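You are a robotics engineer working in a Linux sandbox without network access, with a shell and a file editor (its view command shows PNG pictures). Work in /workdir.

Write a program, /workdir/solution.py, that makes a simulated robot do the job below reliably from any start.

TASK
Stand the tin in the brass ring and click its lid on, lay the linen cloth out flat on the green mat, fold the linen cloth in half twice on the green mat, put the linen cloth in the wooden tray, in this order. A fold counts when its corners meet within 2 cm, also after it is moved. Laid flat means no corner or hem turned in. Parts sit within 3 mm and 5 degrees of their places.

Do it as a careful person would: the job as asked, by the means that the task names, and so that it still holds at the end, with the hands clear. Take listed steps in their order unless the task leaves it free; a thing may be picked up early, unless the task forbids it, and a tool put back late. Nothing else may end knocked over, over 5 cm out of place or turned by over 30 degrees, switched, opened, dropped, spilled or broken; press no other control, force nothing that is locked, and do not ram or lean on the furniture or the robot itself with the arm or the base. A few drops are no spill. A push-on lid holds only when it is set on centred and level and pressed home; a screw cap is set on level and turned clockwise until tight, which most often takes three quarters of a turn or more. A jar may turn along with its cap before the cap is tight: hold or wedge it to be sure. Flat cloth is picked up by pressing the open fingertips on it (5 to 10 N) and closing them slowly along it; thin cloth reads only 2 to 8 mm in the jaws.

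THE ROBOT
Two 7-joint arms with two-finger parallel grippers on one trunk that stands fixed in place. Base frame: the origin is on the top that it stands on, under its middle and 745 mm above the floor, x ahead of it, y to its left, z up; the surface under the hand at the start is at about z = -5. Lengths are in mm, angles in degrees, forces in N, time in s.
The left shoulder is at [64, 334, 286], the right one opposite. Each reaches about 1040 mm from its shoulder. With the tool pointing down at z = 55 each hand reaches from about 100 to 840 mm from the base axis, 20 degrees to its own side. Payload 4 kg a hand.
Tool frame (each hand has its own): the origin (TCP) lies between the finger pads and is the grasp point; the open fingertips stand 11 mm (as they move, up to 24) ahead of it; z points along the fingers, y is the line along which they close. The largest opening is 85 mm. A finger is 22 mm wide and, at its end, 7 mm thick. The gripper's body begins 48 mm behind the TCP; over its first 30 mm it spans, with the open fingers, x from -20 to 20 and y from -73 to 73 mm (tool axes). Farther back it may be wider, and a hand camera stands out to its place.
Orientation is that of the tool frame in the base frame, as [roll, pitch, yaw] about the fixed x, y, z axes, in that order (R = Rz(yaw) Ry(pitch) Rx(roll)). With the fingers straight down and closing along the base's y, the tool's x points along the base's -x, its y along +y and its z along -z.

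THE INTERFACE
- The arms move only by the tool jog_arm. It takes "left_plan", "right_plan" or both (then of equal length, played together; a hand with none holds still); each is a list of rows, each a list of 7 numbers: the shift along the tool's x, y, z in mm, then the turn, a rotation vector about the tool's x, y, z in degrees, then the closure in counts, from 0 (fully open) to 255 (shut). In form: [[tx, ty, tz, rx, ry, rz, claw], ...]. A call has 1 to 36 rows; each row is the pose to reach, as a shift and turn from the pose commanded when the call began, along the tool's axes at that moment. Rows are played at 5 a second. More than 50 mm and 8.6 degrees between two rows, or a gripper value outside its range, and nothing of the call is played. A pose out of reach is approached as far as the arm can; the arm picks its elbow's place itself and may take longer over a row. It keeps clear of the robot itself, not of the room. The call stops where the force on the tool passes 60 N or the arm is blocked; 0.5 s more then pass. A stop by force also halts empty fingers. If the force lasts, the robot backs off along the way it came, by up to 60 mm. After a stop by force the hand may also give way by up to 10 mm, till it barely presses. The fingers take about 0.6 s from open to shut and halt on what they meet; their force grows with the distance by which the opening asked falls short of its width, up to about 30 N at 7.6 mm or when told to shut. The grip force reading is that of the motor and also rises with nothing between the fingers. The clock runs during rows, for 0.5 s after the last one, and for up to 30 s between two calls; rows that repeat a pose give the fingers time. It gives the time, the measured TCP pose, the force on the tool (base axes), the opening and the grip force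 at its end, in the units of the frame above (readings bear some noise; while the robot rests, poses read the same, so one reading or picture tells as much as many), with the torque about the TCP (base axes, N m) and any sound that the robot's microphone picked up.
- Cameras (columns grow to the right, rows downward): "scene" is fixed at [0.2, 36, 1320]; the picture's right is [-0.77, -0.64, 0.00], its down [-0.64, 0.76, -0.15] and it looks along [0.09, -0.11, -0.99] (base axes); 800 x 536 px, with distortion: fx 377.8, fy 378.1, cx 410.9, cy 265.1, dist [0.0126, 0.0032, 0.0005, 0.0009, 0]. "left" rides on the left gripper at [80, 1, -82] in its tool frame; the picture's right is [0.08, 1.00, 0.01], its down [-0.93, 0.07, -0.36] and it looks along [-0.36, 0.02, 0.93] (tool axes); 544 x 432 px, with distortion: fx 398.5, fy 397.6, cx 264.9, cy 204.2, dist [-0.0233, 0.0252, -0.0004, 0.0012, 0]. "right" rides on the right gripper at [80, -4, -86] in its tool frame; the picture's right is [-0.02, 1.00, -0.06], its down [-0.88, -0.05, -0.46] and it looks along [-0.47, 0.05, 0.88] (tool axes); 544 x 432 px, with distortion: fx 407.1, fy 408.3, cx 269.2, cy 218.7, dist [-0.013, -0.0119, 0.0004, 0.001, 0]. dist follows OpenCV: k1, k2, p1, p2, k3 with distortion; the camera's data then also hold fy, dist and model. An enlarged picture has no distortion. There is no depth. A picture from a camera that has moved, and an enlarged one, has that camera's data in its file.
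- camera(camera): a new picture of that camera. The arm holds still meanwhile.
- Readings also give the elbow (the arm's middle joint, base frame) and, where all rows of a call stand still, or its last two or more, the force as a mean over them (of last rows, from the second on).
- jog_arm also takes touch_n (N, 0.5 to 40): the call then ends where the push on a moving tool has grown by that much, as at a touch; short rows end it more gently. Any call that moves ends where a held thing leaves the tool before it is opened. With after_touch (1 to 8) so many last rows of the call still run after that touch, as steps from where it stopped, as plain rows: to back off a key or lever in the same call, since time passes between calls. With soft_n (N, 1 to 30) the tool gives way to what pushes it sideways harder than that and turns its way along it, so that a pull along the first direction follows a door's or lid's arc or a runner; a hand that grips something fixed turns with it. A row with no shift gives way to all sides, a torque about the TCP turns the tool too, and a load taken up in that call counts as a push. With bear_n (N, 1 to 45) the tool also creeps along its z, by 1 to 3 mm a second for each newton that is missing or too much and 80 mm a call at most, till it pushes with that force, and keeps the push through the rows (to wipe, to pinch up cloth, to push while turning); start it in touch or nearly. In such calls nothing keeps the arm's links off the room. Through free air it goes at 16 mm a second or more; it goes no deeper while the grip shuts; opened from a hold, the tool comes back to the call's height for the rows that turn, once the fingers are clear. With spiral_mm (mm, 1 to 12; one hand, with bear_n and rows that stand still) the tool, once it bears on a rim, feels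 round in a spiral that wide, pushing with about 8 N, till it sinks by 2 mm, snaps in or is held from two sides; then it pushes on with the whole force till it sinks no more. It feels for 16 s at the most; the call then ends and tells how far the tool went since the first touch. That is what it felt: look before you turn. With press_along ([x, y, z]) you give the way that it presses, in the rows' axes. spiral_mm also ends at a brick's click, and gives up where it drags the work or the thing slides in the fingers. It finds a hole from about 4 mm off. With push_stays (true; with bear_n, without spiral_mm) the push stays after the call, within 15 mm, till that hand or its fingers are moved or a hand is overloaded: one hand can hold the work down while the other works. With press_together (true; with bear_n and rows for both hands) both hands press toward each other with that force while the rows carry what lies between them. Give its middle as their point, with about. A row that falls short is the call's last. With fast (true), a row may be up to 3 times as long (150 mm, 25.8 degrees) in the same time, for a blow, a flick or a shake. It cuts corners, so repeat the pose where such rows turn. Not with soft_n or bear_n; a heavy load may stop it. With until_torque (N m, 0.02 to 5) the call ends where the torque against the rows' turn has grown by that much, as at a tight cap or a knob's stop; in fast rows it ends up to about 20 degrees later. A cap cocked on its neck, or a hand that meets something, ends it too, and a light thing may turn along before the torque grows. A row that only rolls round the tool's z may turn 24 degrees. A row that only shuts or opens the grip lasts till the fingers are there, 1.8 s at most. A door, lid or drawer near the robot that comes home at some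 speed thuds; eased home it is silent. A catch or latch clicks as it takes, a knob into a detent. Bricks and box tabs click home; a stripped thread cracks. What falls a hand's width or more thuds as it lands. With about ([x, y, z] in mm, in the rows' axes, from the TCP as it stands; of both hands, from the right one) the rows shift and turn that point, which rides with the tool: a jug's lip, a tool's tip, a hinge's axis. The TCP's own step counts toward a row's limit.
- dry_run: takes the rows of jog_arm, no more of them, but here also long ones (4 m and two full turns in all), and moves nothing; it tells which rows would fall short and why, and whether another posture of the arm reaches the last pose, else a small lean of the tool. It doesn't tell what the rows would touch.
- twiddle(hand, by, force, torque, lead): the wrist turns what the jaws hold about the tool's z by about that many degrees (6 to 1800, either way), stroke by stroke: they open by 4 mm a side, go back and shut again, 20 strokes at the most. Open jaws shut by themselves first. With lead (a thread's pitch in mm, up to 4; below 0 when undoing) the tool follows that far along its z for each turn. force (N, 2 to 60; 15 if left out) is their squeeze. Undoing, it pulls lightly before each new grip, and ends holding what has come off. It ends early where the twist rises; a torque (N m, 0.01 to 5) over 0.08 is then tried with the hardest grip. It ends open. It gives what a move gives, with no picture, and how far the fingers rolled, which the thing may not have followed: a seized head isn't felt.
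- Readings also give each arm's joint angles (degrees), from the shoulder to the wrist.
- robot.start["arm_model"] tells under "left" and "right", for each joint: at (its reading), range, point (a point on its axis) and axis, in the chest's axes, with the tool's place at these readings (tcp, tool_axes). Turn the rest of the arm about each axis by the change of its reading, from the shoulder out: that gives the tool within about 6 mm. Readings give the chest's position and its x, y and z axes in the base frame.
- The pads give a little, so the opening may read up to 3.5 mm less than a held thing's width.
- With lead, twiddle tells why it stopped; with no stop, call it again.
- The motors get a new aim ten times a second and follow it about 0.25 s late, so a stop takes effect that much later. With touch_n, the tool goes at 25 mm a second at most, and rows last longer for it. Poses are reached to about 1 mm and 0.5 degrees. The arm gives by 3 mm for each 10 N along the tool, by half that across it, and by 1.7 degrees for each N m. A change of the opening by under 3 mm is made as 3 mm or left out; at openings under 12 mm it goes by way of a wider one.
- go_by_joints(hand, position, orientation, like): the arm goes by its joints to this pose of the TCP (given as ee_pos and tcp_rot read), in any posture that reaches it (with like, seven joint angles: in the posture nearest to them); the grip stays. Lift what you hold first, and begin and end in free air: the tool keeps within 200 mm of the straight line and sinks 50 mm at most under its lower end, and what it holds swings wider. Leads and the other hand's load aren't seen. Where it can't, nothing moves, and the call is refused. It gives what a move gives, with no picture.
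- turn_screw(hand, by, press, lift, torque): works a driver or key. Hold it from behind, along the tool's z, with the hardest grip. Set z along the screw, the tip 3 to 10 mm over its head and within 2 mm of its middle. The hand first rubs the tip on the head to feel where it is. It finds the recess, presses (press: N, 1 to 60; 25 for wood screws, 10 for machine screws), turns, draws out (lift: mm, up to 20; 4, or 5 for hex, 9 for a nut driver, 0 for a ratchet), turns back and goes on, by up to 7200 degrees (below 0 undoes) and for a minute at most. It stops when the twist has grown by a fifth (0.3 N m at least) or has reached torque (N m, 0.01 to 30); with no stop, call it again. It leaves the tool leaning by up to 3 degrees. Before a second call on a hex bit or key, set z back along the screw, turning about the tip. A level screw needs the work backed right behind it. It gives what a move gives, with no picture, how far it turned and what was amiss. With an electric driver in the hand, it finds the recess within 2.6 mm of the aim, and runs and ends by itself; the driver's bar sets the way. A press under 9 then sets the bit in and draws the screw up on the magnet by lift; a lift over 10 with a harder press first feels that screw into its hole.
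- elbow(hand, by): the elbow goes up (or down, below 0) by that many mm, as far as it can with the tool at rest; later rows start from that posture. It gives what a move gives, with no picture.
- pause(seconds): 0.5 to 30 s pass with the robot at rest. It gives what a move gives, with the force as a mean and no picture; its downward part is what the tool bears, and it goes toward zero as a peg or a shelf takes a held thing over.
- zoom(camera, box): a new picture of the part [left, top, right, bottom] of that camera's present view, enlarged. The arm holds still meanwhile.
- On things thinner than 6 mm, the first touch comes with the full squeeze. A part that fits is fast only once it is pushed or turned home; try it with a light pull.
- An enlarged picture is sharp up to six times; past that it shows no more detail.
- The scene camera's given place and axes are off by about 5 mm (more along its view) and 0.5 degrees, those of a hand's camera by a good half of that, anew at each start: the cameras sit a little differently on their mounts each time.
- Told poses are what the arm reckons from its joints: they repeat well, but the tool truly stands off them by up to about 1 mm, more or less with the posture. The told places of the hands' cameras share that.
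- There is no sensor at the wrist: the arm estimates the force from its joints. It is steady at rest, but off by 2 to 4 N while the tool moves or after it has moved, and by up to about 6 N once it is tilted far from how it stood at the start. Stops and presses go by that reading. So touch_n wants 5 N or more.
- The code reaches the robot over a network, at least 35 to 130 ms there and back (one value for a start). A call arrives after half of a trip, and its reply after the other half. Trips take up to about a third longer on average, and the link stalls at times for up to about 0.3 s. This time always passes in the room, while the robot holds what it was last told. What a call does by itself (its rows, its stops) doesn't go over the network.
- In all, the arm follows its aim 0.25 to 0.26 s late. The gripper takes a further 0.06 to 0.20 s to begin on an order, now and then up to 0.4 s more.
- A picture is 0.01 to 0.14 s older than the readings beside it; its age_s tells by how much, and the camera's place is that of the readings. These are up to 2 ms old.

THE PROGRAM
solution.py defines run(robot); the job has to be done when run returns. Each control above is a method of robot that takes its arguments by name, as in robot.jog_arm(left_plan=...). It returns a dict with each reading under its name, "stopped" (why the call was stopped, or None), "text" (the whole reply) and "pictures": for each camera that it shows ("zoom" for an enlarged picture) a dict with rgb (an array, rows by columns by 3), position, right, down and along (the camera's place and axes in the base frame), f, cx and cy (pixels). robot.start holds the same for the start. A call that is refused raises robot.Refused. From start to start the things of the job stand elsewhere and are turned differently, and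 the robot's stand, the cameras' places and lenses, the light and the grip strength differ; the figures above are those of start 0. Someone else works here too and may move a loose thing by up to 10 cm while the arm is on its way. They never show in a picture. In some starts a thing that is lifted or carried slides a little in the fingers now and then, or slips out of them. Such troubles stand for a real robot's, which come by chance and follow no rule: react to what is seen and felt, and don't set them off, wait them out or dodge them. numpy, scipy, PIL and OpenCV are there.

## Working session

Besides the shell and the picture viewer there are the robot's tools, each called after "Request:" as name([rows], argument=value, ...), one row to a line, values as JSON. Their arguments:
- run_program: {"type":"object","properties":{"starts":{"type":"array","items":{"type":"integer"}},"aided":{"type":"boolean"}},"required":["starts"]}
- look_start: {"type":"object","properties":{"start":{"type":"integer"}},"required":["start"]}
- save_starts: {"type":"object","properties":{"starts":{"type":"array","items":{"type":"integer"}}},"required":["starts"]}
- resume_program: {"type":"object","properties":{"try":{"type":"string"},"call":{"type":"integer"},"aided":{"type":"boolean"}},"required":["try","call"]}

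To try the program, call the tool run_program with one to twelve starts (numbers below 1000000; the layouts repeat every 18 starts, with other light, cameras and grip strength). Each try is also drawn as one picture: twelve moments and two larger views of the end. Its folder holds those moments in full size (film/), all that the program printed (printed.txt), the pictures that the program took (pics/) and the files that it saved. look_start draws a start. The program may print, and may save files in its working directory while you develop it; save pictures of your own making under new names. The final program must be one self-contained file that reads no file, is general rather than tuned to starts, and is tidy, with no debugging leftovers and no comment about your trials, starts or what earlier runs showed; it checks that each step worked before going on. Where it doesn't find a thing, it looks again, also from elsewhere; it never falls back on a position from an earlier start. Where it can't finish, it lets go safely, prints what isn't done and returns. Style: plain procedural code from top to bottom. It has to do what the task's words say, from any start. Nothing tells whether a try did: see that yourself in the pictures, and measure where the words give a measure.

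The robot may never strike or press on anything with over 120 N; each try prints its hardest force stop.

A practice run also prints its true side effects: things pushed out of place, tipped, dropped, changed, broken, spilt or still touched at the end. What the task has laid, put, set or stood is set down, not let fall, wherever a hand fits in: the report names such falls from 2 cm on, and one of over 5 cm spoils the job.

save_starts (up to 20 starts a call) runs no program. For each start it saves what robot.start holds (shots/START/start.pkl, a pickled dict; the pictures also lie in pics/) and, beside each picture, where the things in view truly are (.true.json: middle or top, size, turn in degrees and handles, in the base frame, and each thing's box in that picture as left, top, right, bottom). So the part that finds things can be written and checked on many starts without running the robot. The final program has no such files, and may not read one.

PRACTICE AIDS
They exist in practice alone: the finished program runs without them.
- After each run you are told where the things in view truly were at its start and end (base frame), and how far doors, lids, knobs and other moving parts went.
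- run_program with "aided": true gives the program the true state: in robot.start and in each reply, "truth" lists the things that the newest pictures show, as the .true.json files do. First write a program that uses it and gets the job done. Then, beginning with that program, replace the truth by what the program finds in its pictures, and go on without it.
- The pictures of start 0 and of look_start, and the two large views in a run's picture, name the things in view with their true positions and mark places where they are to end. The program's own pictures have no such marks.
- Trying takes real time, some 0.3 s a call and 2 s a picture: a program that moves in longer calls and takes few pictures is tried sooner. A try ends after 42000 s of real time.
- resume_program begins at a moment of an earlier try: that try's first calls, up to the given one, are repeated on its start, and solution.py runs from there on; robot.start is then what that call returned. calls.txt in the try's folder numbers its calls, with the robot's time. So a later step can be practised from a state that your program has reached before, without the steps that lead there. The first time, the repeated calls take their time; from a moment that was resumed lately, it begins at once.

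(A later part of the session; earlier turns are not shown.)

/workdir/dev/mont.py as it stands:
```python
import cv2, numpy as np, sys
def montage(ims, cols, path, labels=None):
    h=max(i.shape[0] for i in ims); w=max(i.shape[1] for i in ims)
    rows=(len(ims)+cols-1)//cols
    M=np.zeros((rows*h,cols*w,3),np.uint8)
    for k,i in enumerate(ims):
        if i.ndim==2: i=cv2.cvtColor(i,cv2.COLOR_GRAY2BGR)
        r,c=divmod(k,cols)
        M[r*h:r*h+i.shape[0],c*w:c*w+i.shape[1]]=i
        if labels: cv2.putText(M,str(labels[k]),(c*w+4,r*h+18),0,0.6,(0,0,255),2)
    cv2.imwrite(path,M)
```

View /workdir/out/m1.png

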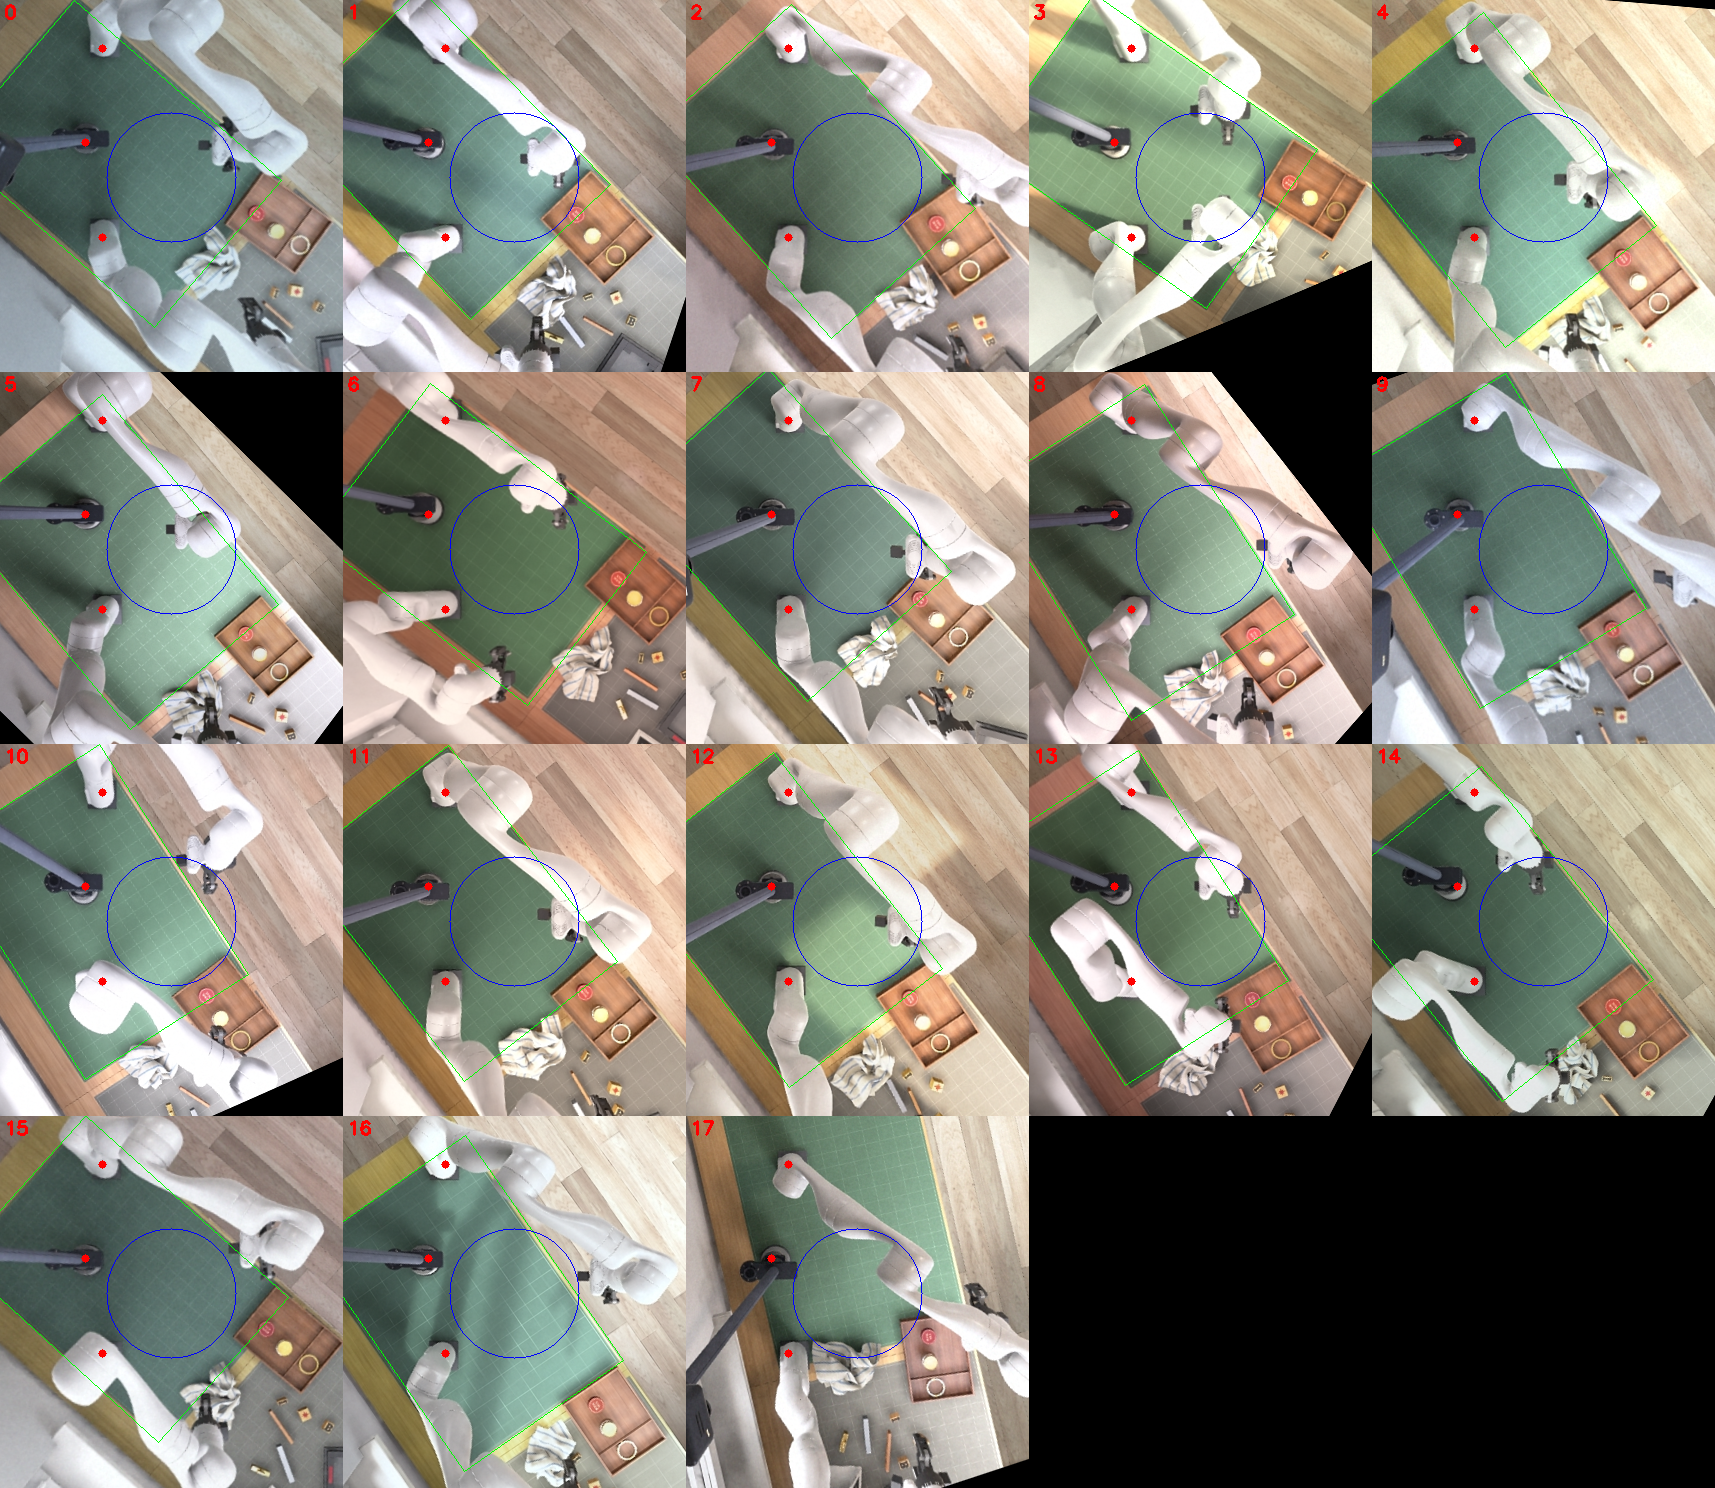

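```bash
cd /workdir; cat > dev/base.py <<'E'
import numpy as np, cv2, time, json
from scipy.spatial.transform import Rotation as Rot, Slerp

S = {}

def down(yaw):
    return Rot.from_euler('z', yaw, degrees=True).as_matrix() @ np.diag([-1., 1., -1.])

def note(r):
    S['last'] = r
    return r

def pose(h):
    r = S['last']
    return np.array(r[h + '_ee_pos'], float), Rot.from_euler('xyz', r[h + '_tcp_rot'], degrees=True).as_matrix()

def play(paths, **kw):
    n = max(len(p) for p in paths.values())
    i = 0
    while i < n:
        args = {}
        for h, path in paths.items():
            p0, R0 = pose(h)
            rows = []
            for k in range(i, min(n, i + 36)):
                p, R, c = path[min(k, len(path) - 1)]
                rows.append([*map(float, R0.T @ (p - p0)), *map(float, Rot.from_matrix(R0.T @ R).as_rotvec(degrees=True)), float(c)])
                S['claw'][h] = c
            args[h + '_plan'] = rows
        r = note(S['robot'].jog_arm(**args, **kw))
        if r['stopped']:
            print('   stopped:', r['stopped'])
            return r
        i += 36
    return r

def leg(a, b, n):
    sl = Slerp([0, 1], Rot.from_matrix([a[1], b[1]]))
    return [(a[0] + (b[0] - a[0]) * t, sl(t).as_matrix(), a[2] + (b[2] - a[2]) * t) for t in np.arange(1, n + 1) / n]

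def move(targets, step=40, turn=7.5, hold=0, n=1, **kw):
    ends = {}
    for h, t in targets.items():
        p0, R0 = pose(h)
        t = list(t) + [None] * (3 - len(t))
        b = (p0 if t[0] is None else np.array(t[0], float), R0 if t[1] is None else t[1], S['claw'][h] if t[2] is None else t[2])
        ends[h] = ((p0, R0, S['claw'][h]), b)
        n = max(n, int(np.ceil(np.linalg.norm(b[0] - p0) / step)), int(np.ceil(np.degrees(Rot.from_matrix(R0.T @ b[1]).magnitude()) / turn)))
    return play({h: leg(a, b, n) + [b] * hold for h, (a, b) in ends.items()}, **kw)

def truth(name, r=None, key='centre'):
    r = r or S['last']
    for t in r.get('truth', []) if not isinstance(r.get('truth'), dict) else r['truth']['things']:
        if t['name'] == name and key in t:
            return t

def init(robot):
    S['robot'] = robot
    note(robot.start)
    S['claw'] = {h: (0 if robot.start[h + '_width'] > 83 else 255 if robot.start[h + '_grip_force'] > 10 or robot.start[h + '_width'] < 8 else (85 - robot.start[h + '_width']) * 3) for h in ('left', 'right')}

def brief(tag, h, r=None):
    r = r or S['last']
    print(tag, 't', r['clock'], r[h + '_ee_pos'], r[h + '_tcp_rot'], 'F', r[h + '_ft_force'], 'w', r[h + '_width'], r[h + '_grip_force'], 'J', r[h + '_joint angles'])
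E
cat > dev/e1.py <<'E'
def run(robot):
    import os
    print(os.getcwd(), os.listdir('.'))
    init(robot)
    print(robot.start.keys(), type(robot.start['truth']))
    tin = truth('wax tin'); lid = truth('tin lid'); tray = truth('wooden tray')
    t=time.time()
    r = move({'left': ([420, 250, 330],)})
    print(time.time()-t, r['text'], r.keys(), r['pictures'].keys())
    t=time.time()
    r = robot.camera(camera='scene'); print(time.time()-t, r['text'], r.keys(), r['pictures'].keys())
    t=time.time()
    r = robot.zoom(camera='scene', box=[270, 60, 510, 300]); print(time.time()-t, r['text'], r['pictures']['zoom']['rgb'].shape, {k:v for k,v in r['pictures']['zoom'].items() if k!='rgb'})
    r = robot.zoom(camera='scene', box=[340, 100, 473, 189]); print(r['pictures']['zoom']['rgb'].shape)
    c = np.array(tin['centre'])
    move({'right': ([c[0], c[1], 220], down(tray['yaw'] - 180))}); brief('over', 'right')
    robot.camera(camera='right')
    r=robot.zoom(camera='right', box=[136, 108, 408, 324]); print(r['pictures']['zoom']['rgb'].shape)
    for c in (50,100,150,200,230,255,0):
        move({'right': (None, None, c)}); brief('claw %d'%c, 'right')
    r=robot.dry_run(right_plan=[[0,0,0,0,0,170,0],[-400,0,0,0,0,170,0]]); print(r)
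E
cat dev/base.py dev/e1.py > solution.py
```

```text
(no output)
```

Request:
run_program(starts=[0], aided=true)

```text
start 0: the program ran to its end; ended at 14 s after 15 calls; force stops 0; side effects: none; picture: runs/002_start0/film.png
truly, at the start (base frame, mm): wooden tray middle [666.0, -292.0, 7.0], turned 144.0 degrees; wax tin middle [653.0, -318.0, 16.0], turned 144.0 degrees; tin lid middle [590.0, -261.0, 7.0], turned 144.0 degrees; linen cloth middle [444.0, -433.0, 14.0], its own corners [[457.0, -403.0, -5.0], [445.0, -303.0, 8.0], [365.0, -499.0, -5.0], [478.0, -511.0, -5.0]], 28% lying open; green mat top [101.0, -75.0, -5.0], turned 139.0 degrees; wooden tray top [635.0, -269.0, 1.0], turned 144.0 degrees; letter i block middle [655.0, -537.0, 6.0], turned 164.0 degrees; wooden reglet middle [666.0, -614.0, 6.0], turned 139.0 degrees; metal furniture bar middle [660.0, -664.0, 6.0], turned 141.0 degrees; spring quoin middle [606.0, -728.0, 12.0], turned 87.0 degrees; star block middle [728.0, -530.0, 6.0], turned 172.0 degrees
truly, at the end (base frame, mm): wooden tray middle [666.0, -292.0, 7.0], turned 144.0 degrees; wax tin middle [653.0, -318.0, 16.0], turned 144.0 degrees; tin lid middle [590.0, -261.0, 7.0], turned 144.0 degrees; linen cloth middle [444.0, -433.0, 14.0], its own corners [[457.0, -403.0, -5.0], [445.0, -303.0, 8.0], [365.0, -499.0, -5.0], [478.0, -511.0, -5.0]], 28% lying open; green mat top [101.0, -75.0, -5.0], turned 139.0 degrees; wooden tray top [635.0, -269.0, 1.0], turned 144.0 degrees; letter i block middle [655.0, -537.0, 6.0], turned 164.0 degrees; star block middle [728.0, -530.0, 6.0], turned 172.0 degrees; wooden reglet middle [666.0, -614.0, 6.0], turned 139.0 degrees; letter b block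 middle [808.0, -588.0, 6.0], turned 155.0 degrees; metal furniture bar middle [660.0, -664.0, 6.0], turned 141.0 degrees
, 0.5, 0.2] w 18.5 0.1 J [28.9, 74.3, 113.2, 63.6, -85.2, 117.2, -175.3]
claw 230 t 11.4 [643.0, -324.2, 223.3] [-180.0, 0.2, 145.6] F [2.2, 0.5, 0.4] w 8.7 0.1 J [28.9, 74.3, 113.2, 63.6, -85.2, 117.2, -175.3]
claw 255 t 12.4 [643.0, -324.2, 223.3] [-180.0, 0.2, 145.6] F [2.0, 0.6, 0.3] w 0.0 23.7 J [28.9, 74.3, 113.2, 63.6, -85.2, 117.2, -175.3]
claw 0 t 13.9 [643.0, -324.2, 223.3] [-180.0, 0.2, 145.6] F [2.1, 0.5, 0.2] w 85.1 0.1 J [28.9, 74.3, 113.2, 63.6, -85.2, 117.2, -175.3]
{'stopped': None, 'text': 'right hand would fall short: row 1, 2 (row 1: joint 6, 7 at its end (1 is at the shoulder); short by 1.0 mm and 170.0 degrees; no clear posture reaches the last pose from here)', 'right hand would fall short': 'row 1, 2 (row 1: joint 6, 7 at its end (1 is at the shoulder); short by 1.0 mm and 170.0 degrees; no clear posture reaches the last pose from here)', 'truth': [{'name': 'wooden tray', 'centre': [666.0, -292.0, 7.0], 'size': [297.0, 227.0, 24.0], 'yaw': 144.0, 'tilt': 0, 'foot_top_z': [-5.0, 19.0]}, {'name': 'wax tin', 'centre': [653.0, -318.0, 16.0], 'size': [53.0, 53.0, 30.0], 'yaw': 144.0, 'tilt': 0, 'foot_top_z': [1.0, 31.0]}, {'name': 'tin lid', 'centre': [590.0, -261.0, 7.0], 'size': [55.0, 55.0, 12.0], 'yaw': 144.0, 'tilt': 0, 'foot_top_z': [1.0, 13.0]}, {'name': 'linen cloth', 'centre': [444.0, -433.0, 14.0], 'corners': [[529.0, -439.0, 21.0], [445.0, -303.0, 8.0], [310.0, -468.0, -1.0], [397.0, -560.0, 9.0]], 'top_z': 70.0, 'own_corners': [[457.0, -403.0, -5.0], [445.0, -303.0, 8.0], [365.0, -499.0, -5.0], [478.0, -511.0, -5.0]], 'lies_open': 0.28}, {'name': 'green mat', 'top': [101.0, -75.0, -5.0], 'size': [960.0, 680.0], 'yaw': 139.0},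 {'name': 'wooden tray', 'top': [635.0, -269.0, 1.0], 'size': [208.0, 214.0], 'yaw': 144.0}, {'name': 'letter i block', 'centre': [655.0, -537.0, 6.0], 'size': [14.0, 33.0, 23.0], 'yaw': 164.0, 'tilt': 0, 'foot_top_z': [-5.0, 18.0]}, {'name': 'star block', 'centre': [728.0, -530.0, 6.0], 'size': [39.0, 36.0, 23.0], 'yaw': 172.0, 'tilt': 0, 'foot_top_z': [-5.0, 17.0]}, {'name': 'wooden reglet', 'centre': [666.0, -614.0, 6.0], 'size': [127.0, 9.0, 21.0], 'yaw': 139.0, 'tilt': 0, 'foot_top_z': [-5.0, 16.0]}, {'name': 'letter b block', 'centre': [808.0, -588.0, 6.0], 'size': [24.0, 32.0, 21.0], 'yaw': 155.0, 'tilt': 0, 'foot_top_z': [-5.0, 16.0]}, {'name': 'metal furniture bar', 'centre': [660.0, -664.0, 6.0], 'size': [126.0, 17.0, 21.0], 'yaw': 141.0, 'tilt': 0, 'foot_top_z': [-5.0, 16.0]}], 'pictures': {}}
```

```bash
cd /workdir; ls -R runs/002_start0 | head -80; cat runs/002_start0/calls.txt | cut -c1-200; cut -c1-700 runs/002_start0/printed.txt | head -60
```

```text
runs/002_start0:
calls.txt
film
film.png
pics
printed.txt
solution.py

runs/002_start0/film:
00_0s.png
01_0s.png
02_3s.png
03_3s.png
04_3s.png
05_8s.png
06_8s.png
07_14s.png
08_14s.png
09_14s.png
10_14s.png
11_14s.png

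runs/002_start0/pics:
000_left.json
000_left.png
000_right.json
000_right.png
000_scene.json
000_scene.png
002_scene.json
002_scene.png
003_zoom.json
003_zoom.png
004_zoom.json
004_zoom.png
006_right.json
006_right.png
007_zoom.json
007_zoom.png
1 2.7 s jog_arm
2 2.8 s camera
3 2.8 s zoom
4 2.9 s zoom
5 6.0 s jog_arm
6 6.1 s camera
7 6.1 s zoom
8 7.3 s jog_arm
9 8.4 s jog_arm
10 9.4 s jog_arm
11 10.5 s jog_arm
12 11.4 s jog_arm
13 12.4 s jog_arm
14 13.9 s jog_arm
15 14.0 s dry_run
/workdir/runs/002_start0 ['.link', 'solution.py', 'printed.txt', 'pics']
dict_keys(['stopped', 'text', 'clock', 'left_ee_pos', 'left_tcp_rot', 'left_ft_force', 'left_torque', 'left_width', 'left_grip_force', 'left_joint angles', 'left_elbow', 'right_ee_pos', 'right_tcp_rot', 'right_ft_force', 'right_torque', 'right_width', 'right_grip_force', 'right_joint angles', 'right_elbow', 'chest position', 'chest axes', 'truth', 'pictures', 'arm_model']) <class 'list'>
1.5315485000610352 clock: 2.7
left_ee_pos: [420.5, 249.4, 330.6]
left_tcp_rot: [180.0, 0.0, 179.9]
left_ft_force: [-0.5, 0.8, -0.6]
left_torque: [-0.31, -0.13, 0.03]
left_width: 85.1
left_grip_force: 0.0
left_joint angles: [21.1, 8.2, 10.3, 93.4, -1.5, 78.6, 169.5]
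left_elbow: [119.1, 312.8, 701.8]
right_ee_pos: [414.0, -470.9, 320.2]
right_tcp_rot: [-180.0, 0.0, 179.9]
right_ft_force: [0.3, -0.2, -0.1]
right_torque: [-0.03, 0.04, -0.01]
right_width: 85.1
right_grip_force: 0.1
right_joint angles: [20.7, 13.1, 53.7, 94.0, -10.7, 78.3, -145.6]
right_elbow: [157.0, -302.1, 694.1]
left joints allow a turn about the tool's z of: [0.0, -360.0]
chest position: [0.0, -0.1, 285.8]
chest axes: [[1.0, 0.0, 0.0], [0.0, 1.0, 0.0], [0.0, 0.0, 1.0]] dict_keys(['stopped', 'text', 'clock', 'left_ee_pos', 'left_tcp_rot', 'left_ft_force', 'left_torque', 'left_width', 'left_grip_force', 'left_joint angles', 'left_elbow', 'right_ee_pos', 'right_tcp_rot', 'right_ft_force', 'right_torque', 'right_width', 'right_grip_force', 'right_joint angles', 'right_elbow', "left joints allow a turn about the tool's z of", 'chest position', 'chest axes', 'truth', 'pictures']) dict_keys([])
0.6812534332275391 taken dict_keys(['stopped', 'text', 'taken', 'truth', 'pictures']) dict_keys(['scene'])
0.5719375610351562 2.25 times; it has an f, cx and cy of its own (538, 800, 3) {'position': array([2.00e-01, 3.60e+01, 1.32e+03]), 'right': array([-0.7653, -0.6436,  0.    ]), 'down': array([-0.6368,  0.7572, -0.1455]), 'along': array([ 0.0937, -0.1114, -0.9894]), 'f': 849.3, 'cx': 446.9, 'cy': 459.1, 'age_s': 0.109}
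(538, 800, 3)
over t 6.0 [643.0, -324.0, 223.2] [-179.9, 0.2, 145.3] F [1.8, 0.1, 0.4] w 85.1 0.2 J [28.9, 74.4, 113.3, 63.5, -85.3, 117.3, -175.6]
(435, 544, 3)
claw 50 t 7.3 [643.0, -324.2, 223.4] [-180.0, 0.2, 145.6] F [2.2, 0.5, 0.2] w 68.3 0.1 J [28.9, 74.3, 113.2, 63.6, -85.2, 117.2, -175.3]
claw 100 t 8.4 [643.0, -324.2, 223.3] [-180.0, 0.2, 145.6] F [2.2, 0.4, 0.3] w 52.4 0.0 J [28.9, 74.3, 113.2, 63.6, -85.2, 117.2, -175.3]
claw 150 t 9.4 [643.0, -324.2, 223.3] [-180.0, 0.2, 145.6] F [2.2, 0.5, 0.4] w 35.3 0.1 J [28.9, 74.3, 113.2, 63.6, -85.2, 117.2, -175.3]
claw 200 t 10.5 [643.0, -324.2, 223.3] [-180.0, 0.2, 145.6] F [2.3, 0.5, 0.2] w 18.5 0.1 J [28.9, 74.3, 113.2, 63.6, -85.2, 117.2, -175.3]
claw 230 t 11.4 [643.0, -324.2, 223.3] [-180.0, 0.2, 145.6] F [2.2, 0.5, 0.4] w 8.7 0.1 J [28.9, 74.3, 113.2, 63.6, -85.2, 117.2, -175.3]
claw 255 t 12.4 [643.0, -324.2, 223.3] [-180.0, 0.2, 145.6] F [2.0, 0.6, 0.3] w 0.0 23.7 J [28.9, 74.3, 113.2, 63.6, -85.2, 117.2, -175.3]
claw 0 t 13.9 [643.0, -324.2, 223.3] [-180.0, 0.2, 145.6] F [2.1, 0.5, 0.2] w 85.1 0.1 J [28.9, 74.3, 113.2, 63.6, -85.2, 117.2, -175.3]
{'stopped': None, 'text': 'right hand would fall short: row 1, 2 (row 1: joint 6, 7 at its end (1 is at the shoulder); short by 1.0 mm and 170.0 degrees; no clear posture reaches the last pose from here)', 'right hand would fall short': 'row 1, 2 (row 1: joint 6, 7 at its end (1 is at the shoulder); short by 1.0 mm and 170.0 degrees; no clear posture reaches the last pose from here)', 'truth': [{'name': 'wooden tray', 'centre': [666.0, -292.0, 7.0], 'size': [297.0, 227.0, 24.0], 'yaw': 144.0, 'tilt': 0, 'foot_top_z': [-5.0, 19.0]}, {'name': 'wax tin', 'centre': [653.0, -318.0, 16.0], 'size': [53.0, 53.0, 30.0], 'yaw': 144.0, 'tilt': 0, 'foot_top_z': [1.0, 31.0]}, {'name':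 'tin lid', 'centre'
```

View /workdir/runs/002_start0/film.png

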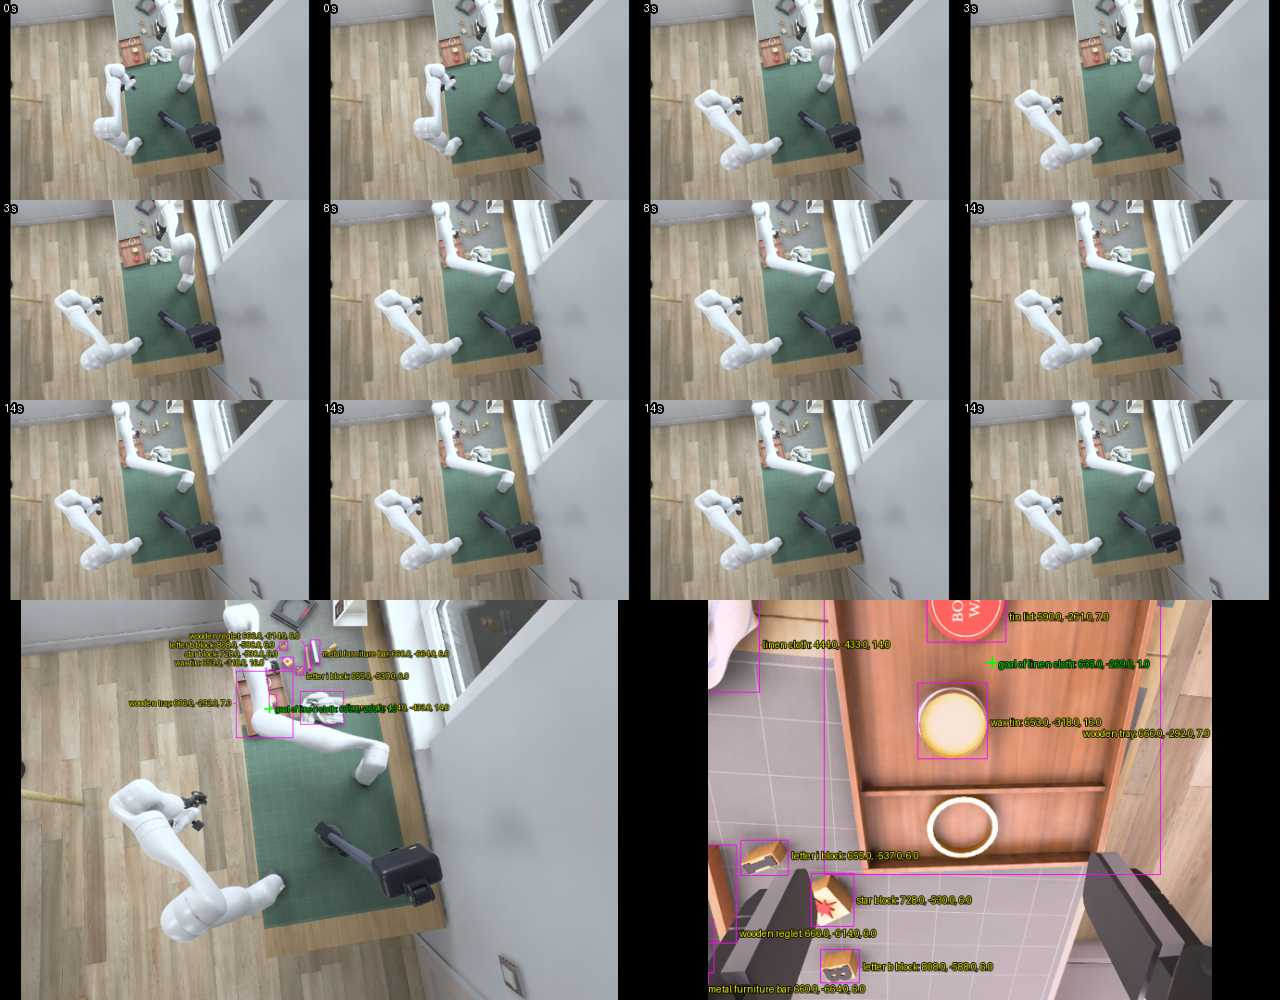

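```bash
cd /workdir; python3 -c "
import sys; sys.path.insert(0,'dev')
from mont import *
montage([cv2.imread(f'runs/002_start0/pics/{n}.png') for n in ('003_zoom','004_zoom','006_right','007_zoom')],2,'out/m1.png')
"
```

```text
(no output)
```

View /workdir/out/m1.png

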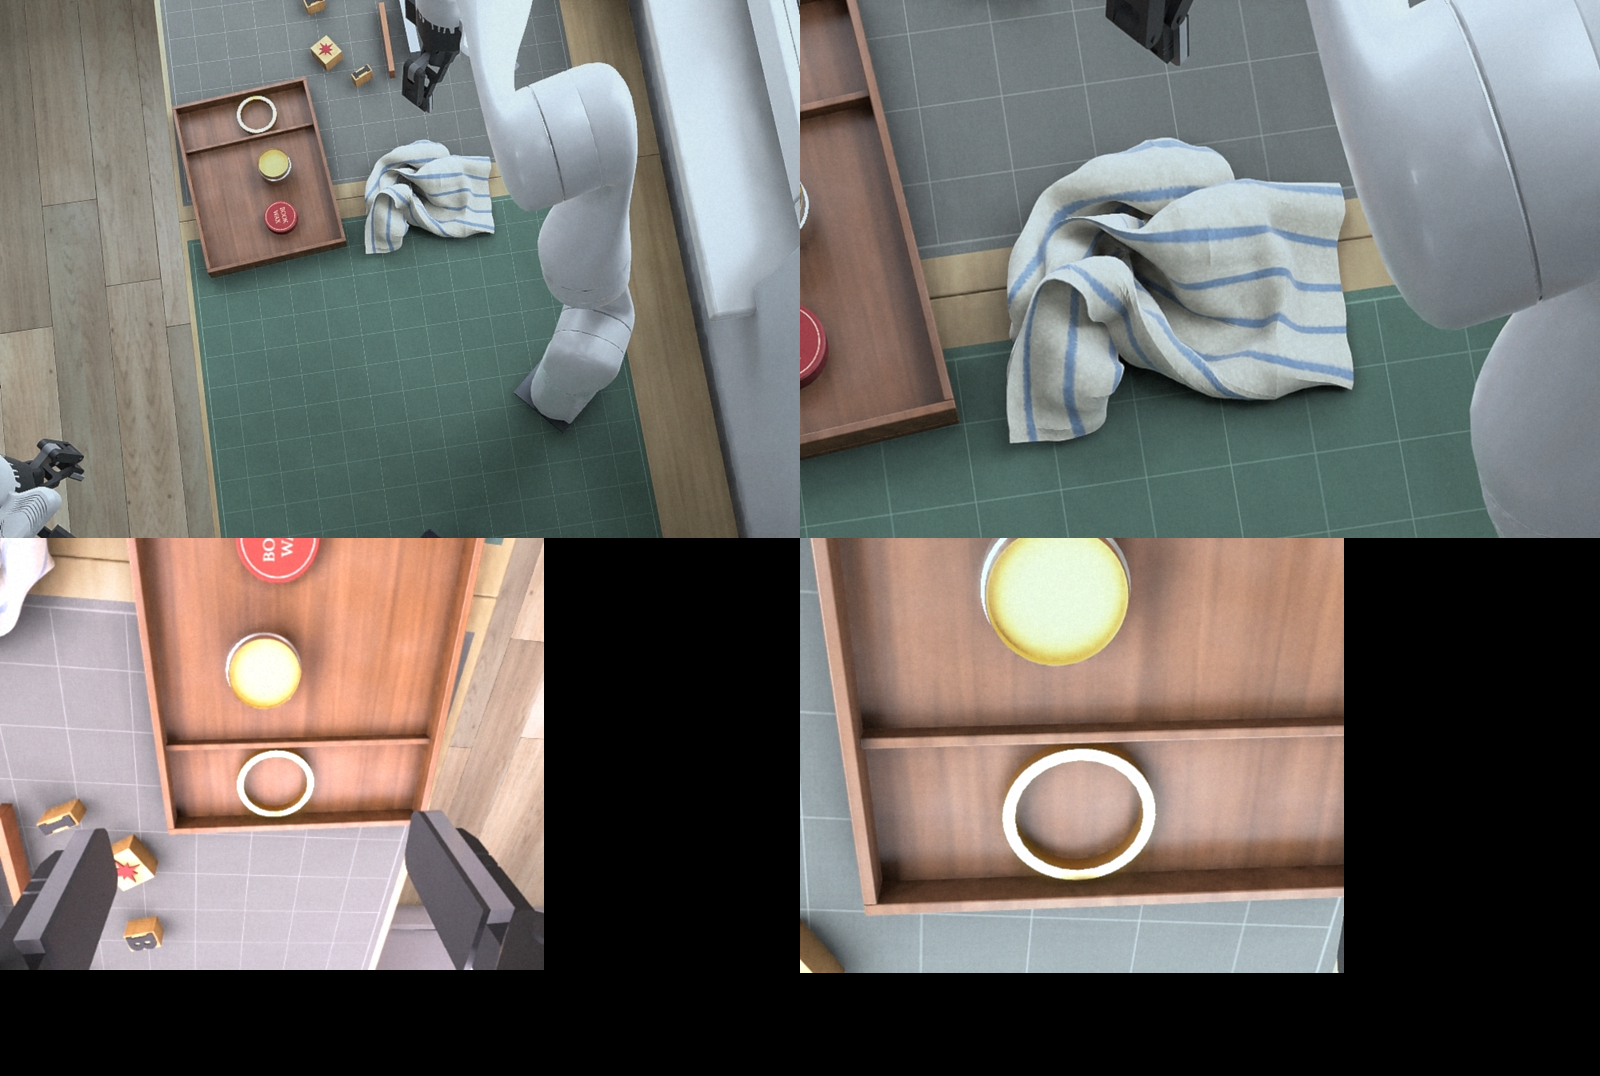

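```bash
cd /workdir; cat > dev/base.py <<'E'
import numpy as np, cv2, time, json, pickle
from scipy.spatial.transform import Rotation as Rot

S = {}
HANDS = ('left', 'right')
FOOT = {'left': np.array([60., 330.]), 'right': np.array([60., -330.])}

def unit(v):
    v = np.asarray(v, float); return v / (np.linalg.norm(v) + 1e-12)
def ang(v): return float(np.degrees(np.arctan2(v[1], v[0])))
def dirv(a): return np.array([np.cos(np.radians(a)), np.sin(np.radians(a))])
def wrap(a, p=360.): return (a + p / 2) % p - p / 2

def tool_axes(q):
    """q: x y z yaw leanx leany claw; lean = the way that the fingers point off the vertical (degrees)"""
    return (Rot.from_rotvec([q[5], -q[4], 0], degrees=True) * Rot.from_euler('z', q[3], degrees=True)).as_matrix() @ np.diag([-1., 1., -1.])

def note(r):
    S['last'] = r
    return r

def mid_yaw(h, xy):
    return ang(np.asarray(xy[:2]) - FOOT[h]) + 180

def pose(h):
    r = S['last']
    p = np.array(r[h + '_ee_pos'], float); R = Rot.from_euler('xyz', r[h + '_tcp_rot'], degrees=True).as_matrix()
    z = R[:, 2]
    lean = unit(z[:2]) * np.degrees(np.arctan2(np.hypot(z[0], z[1]), -z[2]))
    U = Rot.from_rotvec([lean[1], -lean[0], 0], degrees=True).as_matrix().T @ R
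    yaw = ang(-U[:, 0])
    q7 = r[h + '_joint angles'][6]
    ref = mid_yaw(h, p - 300 * z) - (q7 if h == 'left' else -q7)
    return np.array([*p, ref + wrap(yaw - ref), *lean, S['claw'][h]])

def play(paths, **kw):
    n = max(len(p) for p in paths.values())
    i = 0
    while i < n:
        args = {}
        for h, path in paths.items():
            q0 = pose(h); R0 = tool_axes(q0)
            rows = []
            for k in range(i, min(n, i + 36)):
                q = path[min(k, len(path) - 1)]
                rows.append([*map(float, R0.T @ (q[:3] - q0[:3])), *map(float, Rot.from_matrix(R0.T @ tool_axes(q)).as_rotvec(degrees=True)), float(np.clip(q[6], 0, 255))])
            S['claw'][h] = q[6]
            args[h + '_plan'] = rows
        r = note(S['robot'].jog_arm(**args, **kw))
        extra = {k: v for k, v in r.items() if not k.startswith(('left_', 'right_', 'chest')) and k not in ('text', 'clock', 'truth', 'pictures') and v and 'joints allow' not in k}
        if extra: print('   ', extra)
        if r['stopped']:
            return r
        i += 36
    return r

def at(q, xy=None, z=None, yaw=None, lean=None, claw=None, dz=0):
    q = (pose(q) if isinstance(q, str) else q).copy()
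    if xy is not None: q[:2] = np.asarray(xy)[:2]
    if z is not None: q[2] = z
    if yaw is not None: q[3] = yaw
    if lean is not None: q[4:6] = lean
    if claw is not None: q[6] = claw
    q[2] += dz
    return q

def move(targets, step=40, turn=7.0, hold=0, n=1, **kw):
    targets = {h: (t if isinstance(t, list) else [t]) for h, t in targets.items()}
    cur = {h: pose(h) for h in targets}
    paths = {h: [] for h in targets}
    for k in range(max(map(len, targets.values()))):
        nxt = {h: t[min(k, len(t) - 1)] for h, t in targets.items()}
        m = n
        for h in targets:
            d = nxt[h] - cur[h]
            m = max(m, int(np.ceil(np.linalg.norm(d[:3]) / step)), int(np.ceil((abs(d[3]) + np.linalg.norm(d[4:6])) / turn)))
        for h in targets:
            paths[h] += [cur[h] + (nxt[h] - cur[h]) * (i + 1) / m for i in range(m)]
        cur = nxt
    return play({h: p + [p[-1]] * hold for h, p in paths.items()}, **kw)

def claw(w): return float(np.clip((85 - w) * 3, 0, 255))

def truth(name, r=None, key='centre'):
    r = r or S['last']
    for t in r.get('truth', []):
        if t['name'] == name and key in t:
            return t

def init(robot):
    S['robot'] = robot
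    note(robot.start)
    S['claw'] = {h: (255 if robot.start[h + '_grip_force'] > 10 else claw(robot.start[h + '_width'])) for h in HANDS}
    S['t0'] = time.time()

def brief(tag, h, r=None):
    r = r or S['last']
    print(tag, h[0], 't', r['clock'], 'rt %.0f' % (time.time() - S['t0']), pose(h).round(1).tolist(), 'F', r[h + '_ft_force'], 'w', r[h + '_width'], r[h + '_grip_force'], 'J', np.round(r[h + '_joint angles']).astype(int).tolist())

def cloth(tag=''):
    c = truth('linen cloth')
    if c:
        print('  cloth', tag, np.array(c['own_corners']).astype(int).tolist(), 'top', c['top_z'], 'open', c['lies_open'], {k: v for k, v in c.items() if k not in ('own_corners', 'top_z', 'lies_open', 'name', 'centre', 'corners', 'box')})
        return np.array(c['own_corners'])

def project(pic, P):
    P=np.asarray(P,float); d=P-np.asarray(pic['position'])
    z=d@np.asarray(pic['along']); x=d@np.asarray(pic['right'])/z; y=d@np.asarray(pic['down'])/z
    if pic.get('dist') is not None:
        k1,k2,p1,p2,k3=pic['dist']; r=np.minimum(x*x+y*y,3)
        g=1+k1*r+k2*r*r+k3*r**3
        x,y=x*g+2*p1*x*y+p2*(r+2*x*x), y*g+p1*(r+2*y*y)+2*p2*x*y
    u=pic['cx']+pic['f']*x; v=pic['cy']+pic.get('fy',pic['f'])*y
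    return np.stack([np.where(z>1,u,-1e4),np.where(z>1,v,-1e4)],-1)

def top_view(c, rad=260, z=0):
    if 'scene' not in S: S['scene'] = S['robot'].camera(camera='scene')['pictures']['scene']
    uv = project(S['scene'], [[c[0] + rad * np.cos(a), c[1] + rad * np.sin(a), z] for a in np.arange(0, 6.28, .3)])
    H, W = S['scene']['rgb'].shape[:2]
    lo = np.maximum(uv.min(0), 0); hi = np.minimum(uv.max(0), [W, H])
    r = S['robot'].zoom(camera='scene', box=[int(lo[0]), int(lo[1]), int(hi[0]), int(hi[1])])
    if 'truth' in r: S['last']['truth'] = r['truth']
    return r['pictures']['zoom']

def near_yaw(h, xy, yaw, period=180., ref=None):
    mid = mid_yaw(h, xy); ref = pose(h)[3] if ref is None else ref
    c = [yaw + k * period for k in range(-8, 9) if abs(yaw + k * period - mid) < 160]
    return min(c, key=lambda a: abs(a - ref))
E
cat > dev/e2.py <<'E'
def run(robot):
    init(robot)
    C = cloth(); z0 = truth('green mat', key='top')['top'][2]; cen = np.array(truth('linen cloth')['centre'])
    c = C[1]; inward = unit([-0.05, -1])
    g = c[:2] + inward * 22
    yaw = near_yaw('right', g, ang(inward))
    move({'right': at('right', g, 120, yaw, claw=claw(50)), 'left': at('left', [400, 250], 300, 90)}); brief('over', 'right'); brief('', 'left')
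    robot.camera(camera='right')
    move({'right': at('right', z=z0 + 35)})
    move({'right': at('right', z=z0 + 10)}, step=3, touch_n=5); brief('touch', 'right')
    robot.camera(camera='right')
    move({'right': at('right', claw=255)}, n=8, hold=2, bear_n=6); brief('pinch', 'right')
    robot.camera(camera='right'); cloth()
    move({'right': at('right', z=150)}, step=20); brief('lift', 'right'); cloth()
    robot.camera(camera='right')
    move({'right': [at('right', z=450), at('right', [350, -150], z=480)]}, step=25); brief('lift', 'right'); cloth()
    move({'left': at('left', [380, 220], 330, 270, lean=[0, -65])}); brief('side', 'left'); cloth()
    robot.camera(camera='left'); robot.camera(camera='right'); top_view([350, -150], z=200)
    move({'right': at('right', yaw=pose('right')[3] + 90)}); cloth(); robot.camera(camera='left')
    move({'right': at('right', yaw=pose('right')[3] + 90)}); cloth(); robot.camera(camera='left'); brief('end', 'right')
E
cat dev/base.py dev/e2.py > solution.py
cat > dev/show.py <<'E'
import sys, glob, os, cv2
sys.path.insert(0,'/workdir/dev')
from mont import montage
def rundir(a):
    ds=sorted(glob.glob('/workdir/runs/*'))
    return ds[-1] if a=='last' else [d for d in ds if os.path.basename(d).startswith('%03d'%int(a))][0]
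if __name__=='__main__':
    d=rundir(sys.argv[1]); pat=sys.argv[2] if len(sys.argv)>2 else '*'
    lo=int(sys.argv[3]) if len(sys.argv)>3 else 1; hi=int(sys.argv[4]) if len(sys.argv)>4 else 99999
    W=int(sys.argv[5]) if len(sys.argv)>5 else 400
    fs=[f for f in sorted(glob.glob(d+'/pics/*_%s.png'%pat)) if lo<=int(os.path.basename(f).split('_')[0])<=hi]
    ims=[cv2.imread(f) for f in fs]
    ims=[i[:, (i.shape[1]-int(i.shape[0]*1.25))//2:(i.shape[1]+int(i.shape[0]*1.25))//2] if i.shape[1]>1.3*i.shape[0] else i for i in ims]
    ims=[cv2.resize(i,(W,int(i.shape[0]*W/i.shape[1])),interpolation=cv2.INTER_AREA) for i in ims]
    montage(ims,min(len(ims),1600//W),'/workdir/out/m1.png',[os.path.basename(f)[:-4] for f in fs]); print(d,len(fs))
E
```

```text
(no output)
```

Request:
run_program(starts=[0], aided=true)

```text
start 0: the program ran to its end; ended at 32 s after 19 calls; force stops 0; side effects: linen is still touched; picture: runs/003_start0/film.png
truly, at the start (base frame, mm): wooden tray middle [666.0, -292.0, 7.0], turned 144.0 degrees; wax tin middle [653.0, -318.0, 16.0], turned 144.0 degrees; tin lid middle [590.0, -261.0, 7.0], turned 144.0 degrees; linen cloth middle [444.0, -433.0, 14.0], its own corners [[457.0, -403.0, -5.0], [445.0, -303.0, 8.0], [365.0, -499.0, -5.0], [478.0, -511.0, -5.0]], 28% lying open; green mat top [101.0, -75.0, -5.0], turned 139.0 degrees; wooden tray top [635.0, -269.0, 1.0], turned 144.0 degrees; letter i block middle [655.0, -537.0, 6.0], turned 164.0 degrees; wooden reglet middle [666.0, -614.0, 6.0], turned 139.0 degrees; metal furniture bar middle [660.0, -664.0, 6.0], turned 141.0 degrees; spring quoin middle [606.0, -728.0, 12.0], turned 87.0 degrees; star block middle [728.0, -530.0, 6.0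], turned 172.0 degrees
truly, at the end (base frame, mm): wooden tray middle [666.0, -292.0, 7.0], turned 144.0 degrees; wax tin middle [653.0, -318.0, 16.0], turned 144.0 degrees; tin lid middle [590.0, -261.0, 7.0], turned 144.0 degrees; linen cloth middle [351.0, -129.0, 266.0], its own corners [[383.0, -173.0, 172.0], [348.0, -164.0, 465.0], [353.0, -123.0, 205.0], [299.0, -148.0, 57.0]], 13% lying open; green mat top [101.0, -75.0, -5.0], turned 139.0 degrees; wooden tray top [635.0, -269.0, 1.0], turned 144.0 degrees
  cloth  [[457, -403, -5], [445, -303, 8], [365, -499, -5], [478, -511, -5]] top 70.0 open 0.28 {}
over r t 3.3 rt 2 [443.8, -324.3, 119.7, 87.2, 0.0, 0.2, 105.0] F [0.1, -0.4, 0.1] w 49.6 0.0 J [18, 26, 24, 115, -16, 42, -78]
 l t 3.3 rt 2 [400.0, 250.4, 300.7, 90.1, -0.2, -0.1, 0.0] F [-0.3, -0.7, -1.1] w 85.1 0.1 J [33, 7, 23, 101, -3, 73, 80]
    {'stopped': "stopped in row 7 (right hand): the force on the tool changed by as much as was asked; the commanded pose now lies on the row's line, as far along as the tool got", 'stopped in row 7 (right hand)': "the force on the tool changed by as much as was asked; the commanded pose now lies on the row's line, as far along as the tool got"}
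touch r t 6.5 rt 8 [444.1, -325.6, 15.8, 87.1, -0.1, 0.0, 105.0] F [0.5, -0.9, 0.8] w 49.6 0.0 J [12, 39, 16, 119, -24, 25, -70]
pinch r t 10.7 rt 20 [444.7, -325.2, 18.9, 87.0, 0.0, -0.0, 255.0] F [0.1, -1.6, 5.8] w 1.7 29.8 J [12, 39, 16, 119, -24, 26, -70]
  cloth  [[458, -404, -5], [446, -308, 4], [365, -499, -5], [478, -510, -5]] top 65.0 open 0.27 {}
lift r t 12.7 rt 27 [444.0, -325.2, 148.2, 87.0, 0.0, -0.0, 255.0] F [0.9, 0.5, -0.8] w 1.7 29.5 J [20, 23, 27, 113, -14, 47, -79]
  cloth  [[458, -403, -5], [445, -308, 134], [365, -498, -5], [478, -510, -5]] top 163.0 open 0.28 {}
lift r t 17.7 rt 42 [348.7, -149.9, 480.2, 87.1, 0.1, -0.1, 255.0] F [-0.4, -0.2, -0.8] w 1.7 29.6 J [45, 5, 15, 70, -1, 106, -123]
  cloth  [[326, -89, 180], [349, -133, 466], [330, -157, 209], [380, -159, 58]] top 491.0 open 0.13 {}
side l t 25.5 rt 60 [379.5, 220.2, 330.3, 270.1, 0.1, -65.1, 0.0] F [1.2, 2.2, 0.0] w 85.1 0.1 J [6, 24, 46, 117, -57, 105, -28]
  cloth  [[325, -116, 174], [350, -133, 466], [341, -174, 208], [400, -172, 59]] top 491.0 open 0.14 {}
  cloth  [[325, -184, 173], [333, -149, 465], [375, -155, 206], [352, -100, 58]] top 490.0 open 0.13 {}
  cloth  [[381, -174, 172], [348, -164, 465], [354, -124, 205], [298, -145, 57]] top 490.0 open 0.13 {}
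end r t 32.1 rt 95 [349.3, -149.7, 479.3, 267.4, -0.0, -0.2, 255.0] F [0.1, -0.3, 0.2] w 1.7 29.6 J [32, 5, 1, 69, 0, 106, 56]
```

```bash
cd /workdir; python3 dev/show.py last
```

```text
/workdir/runs/003_start0 10
```

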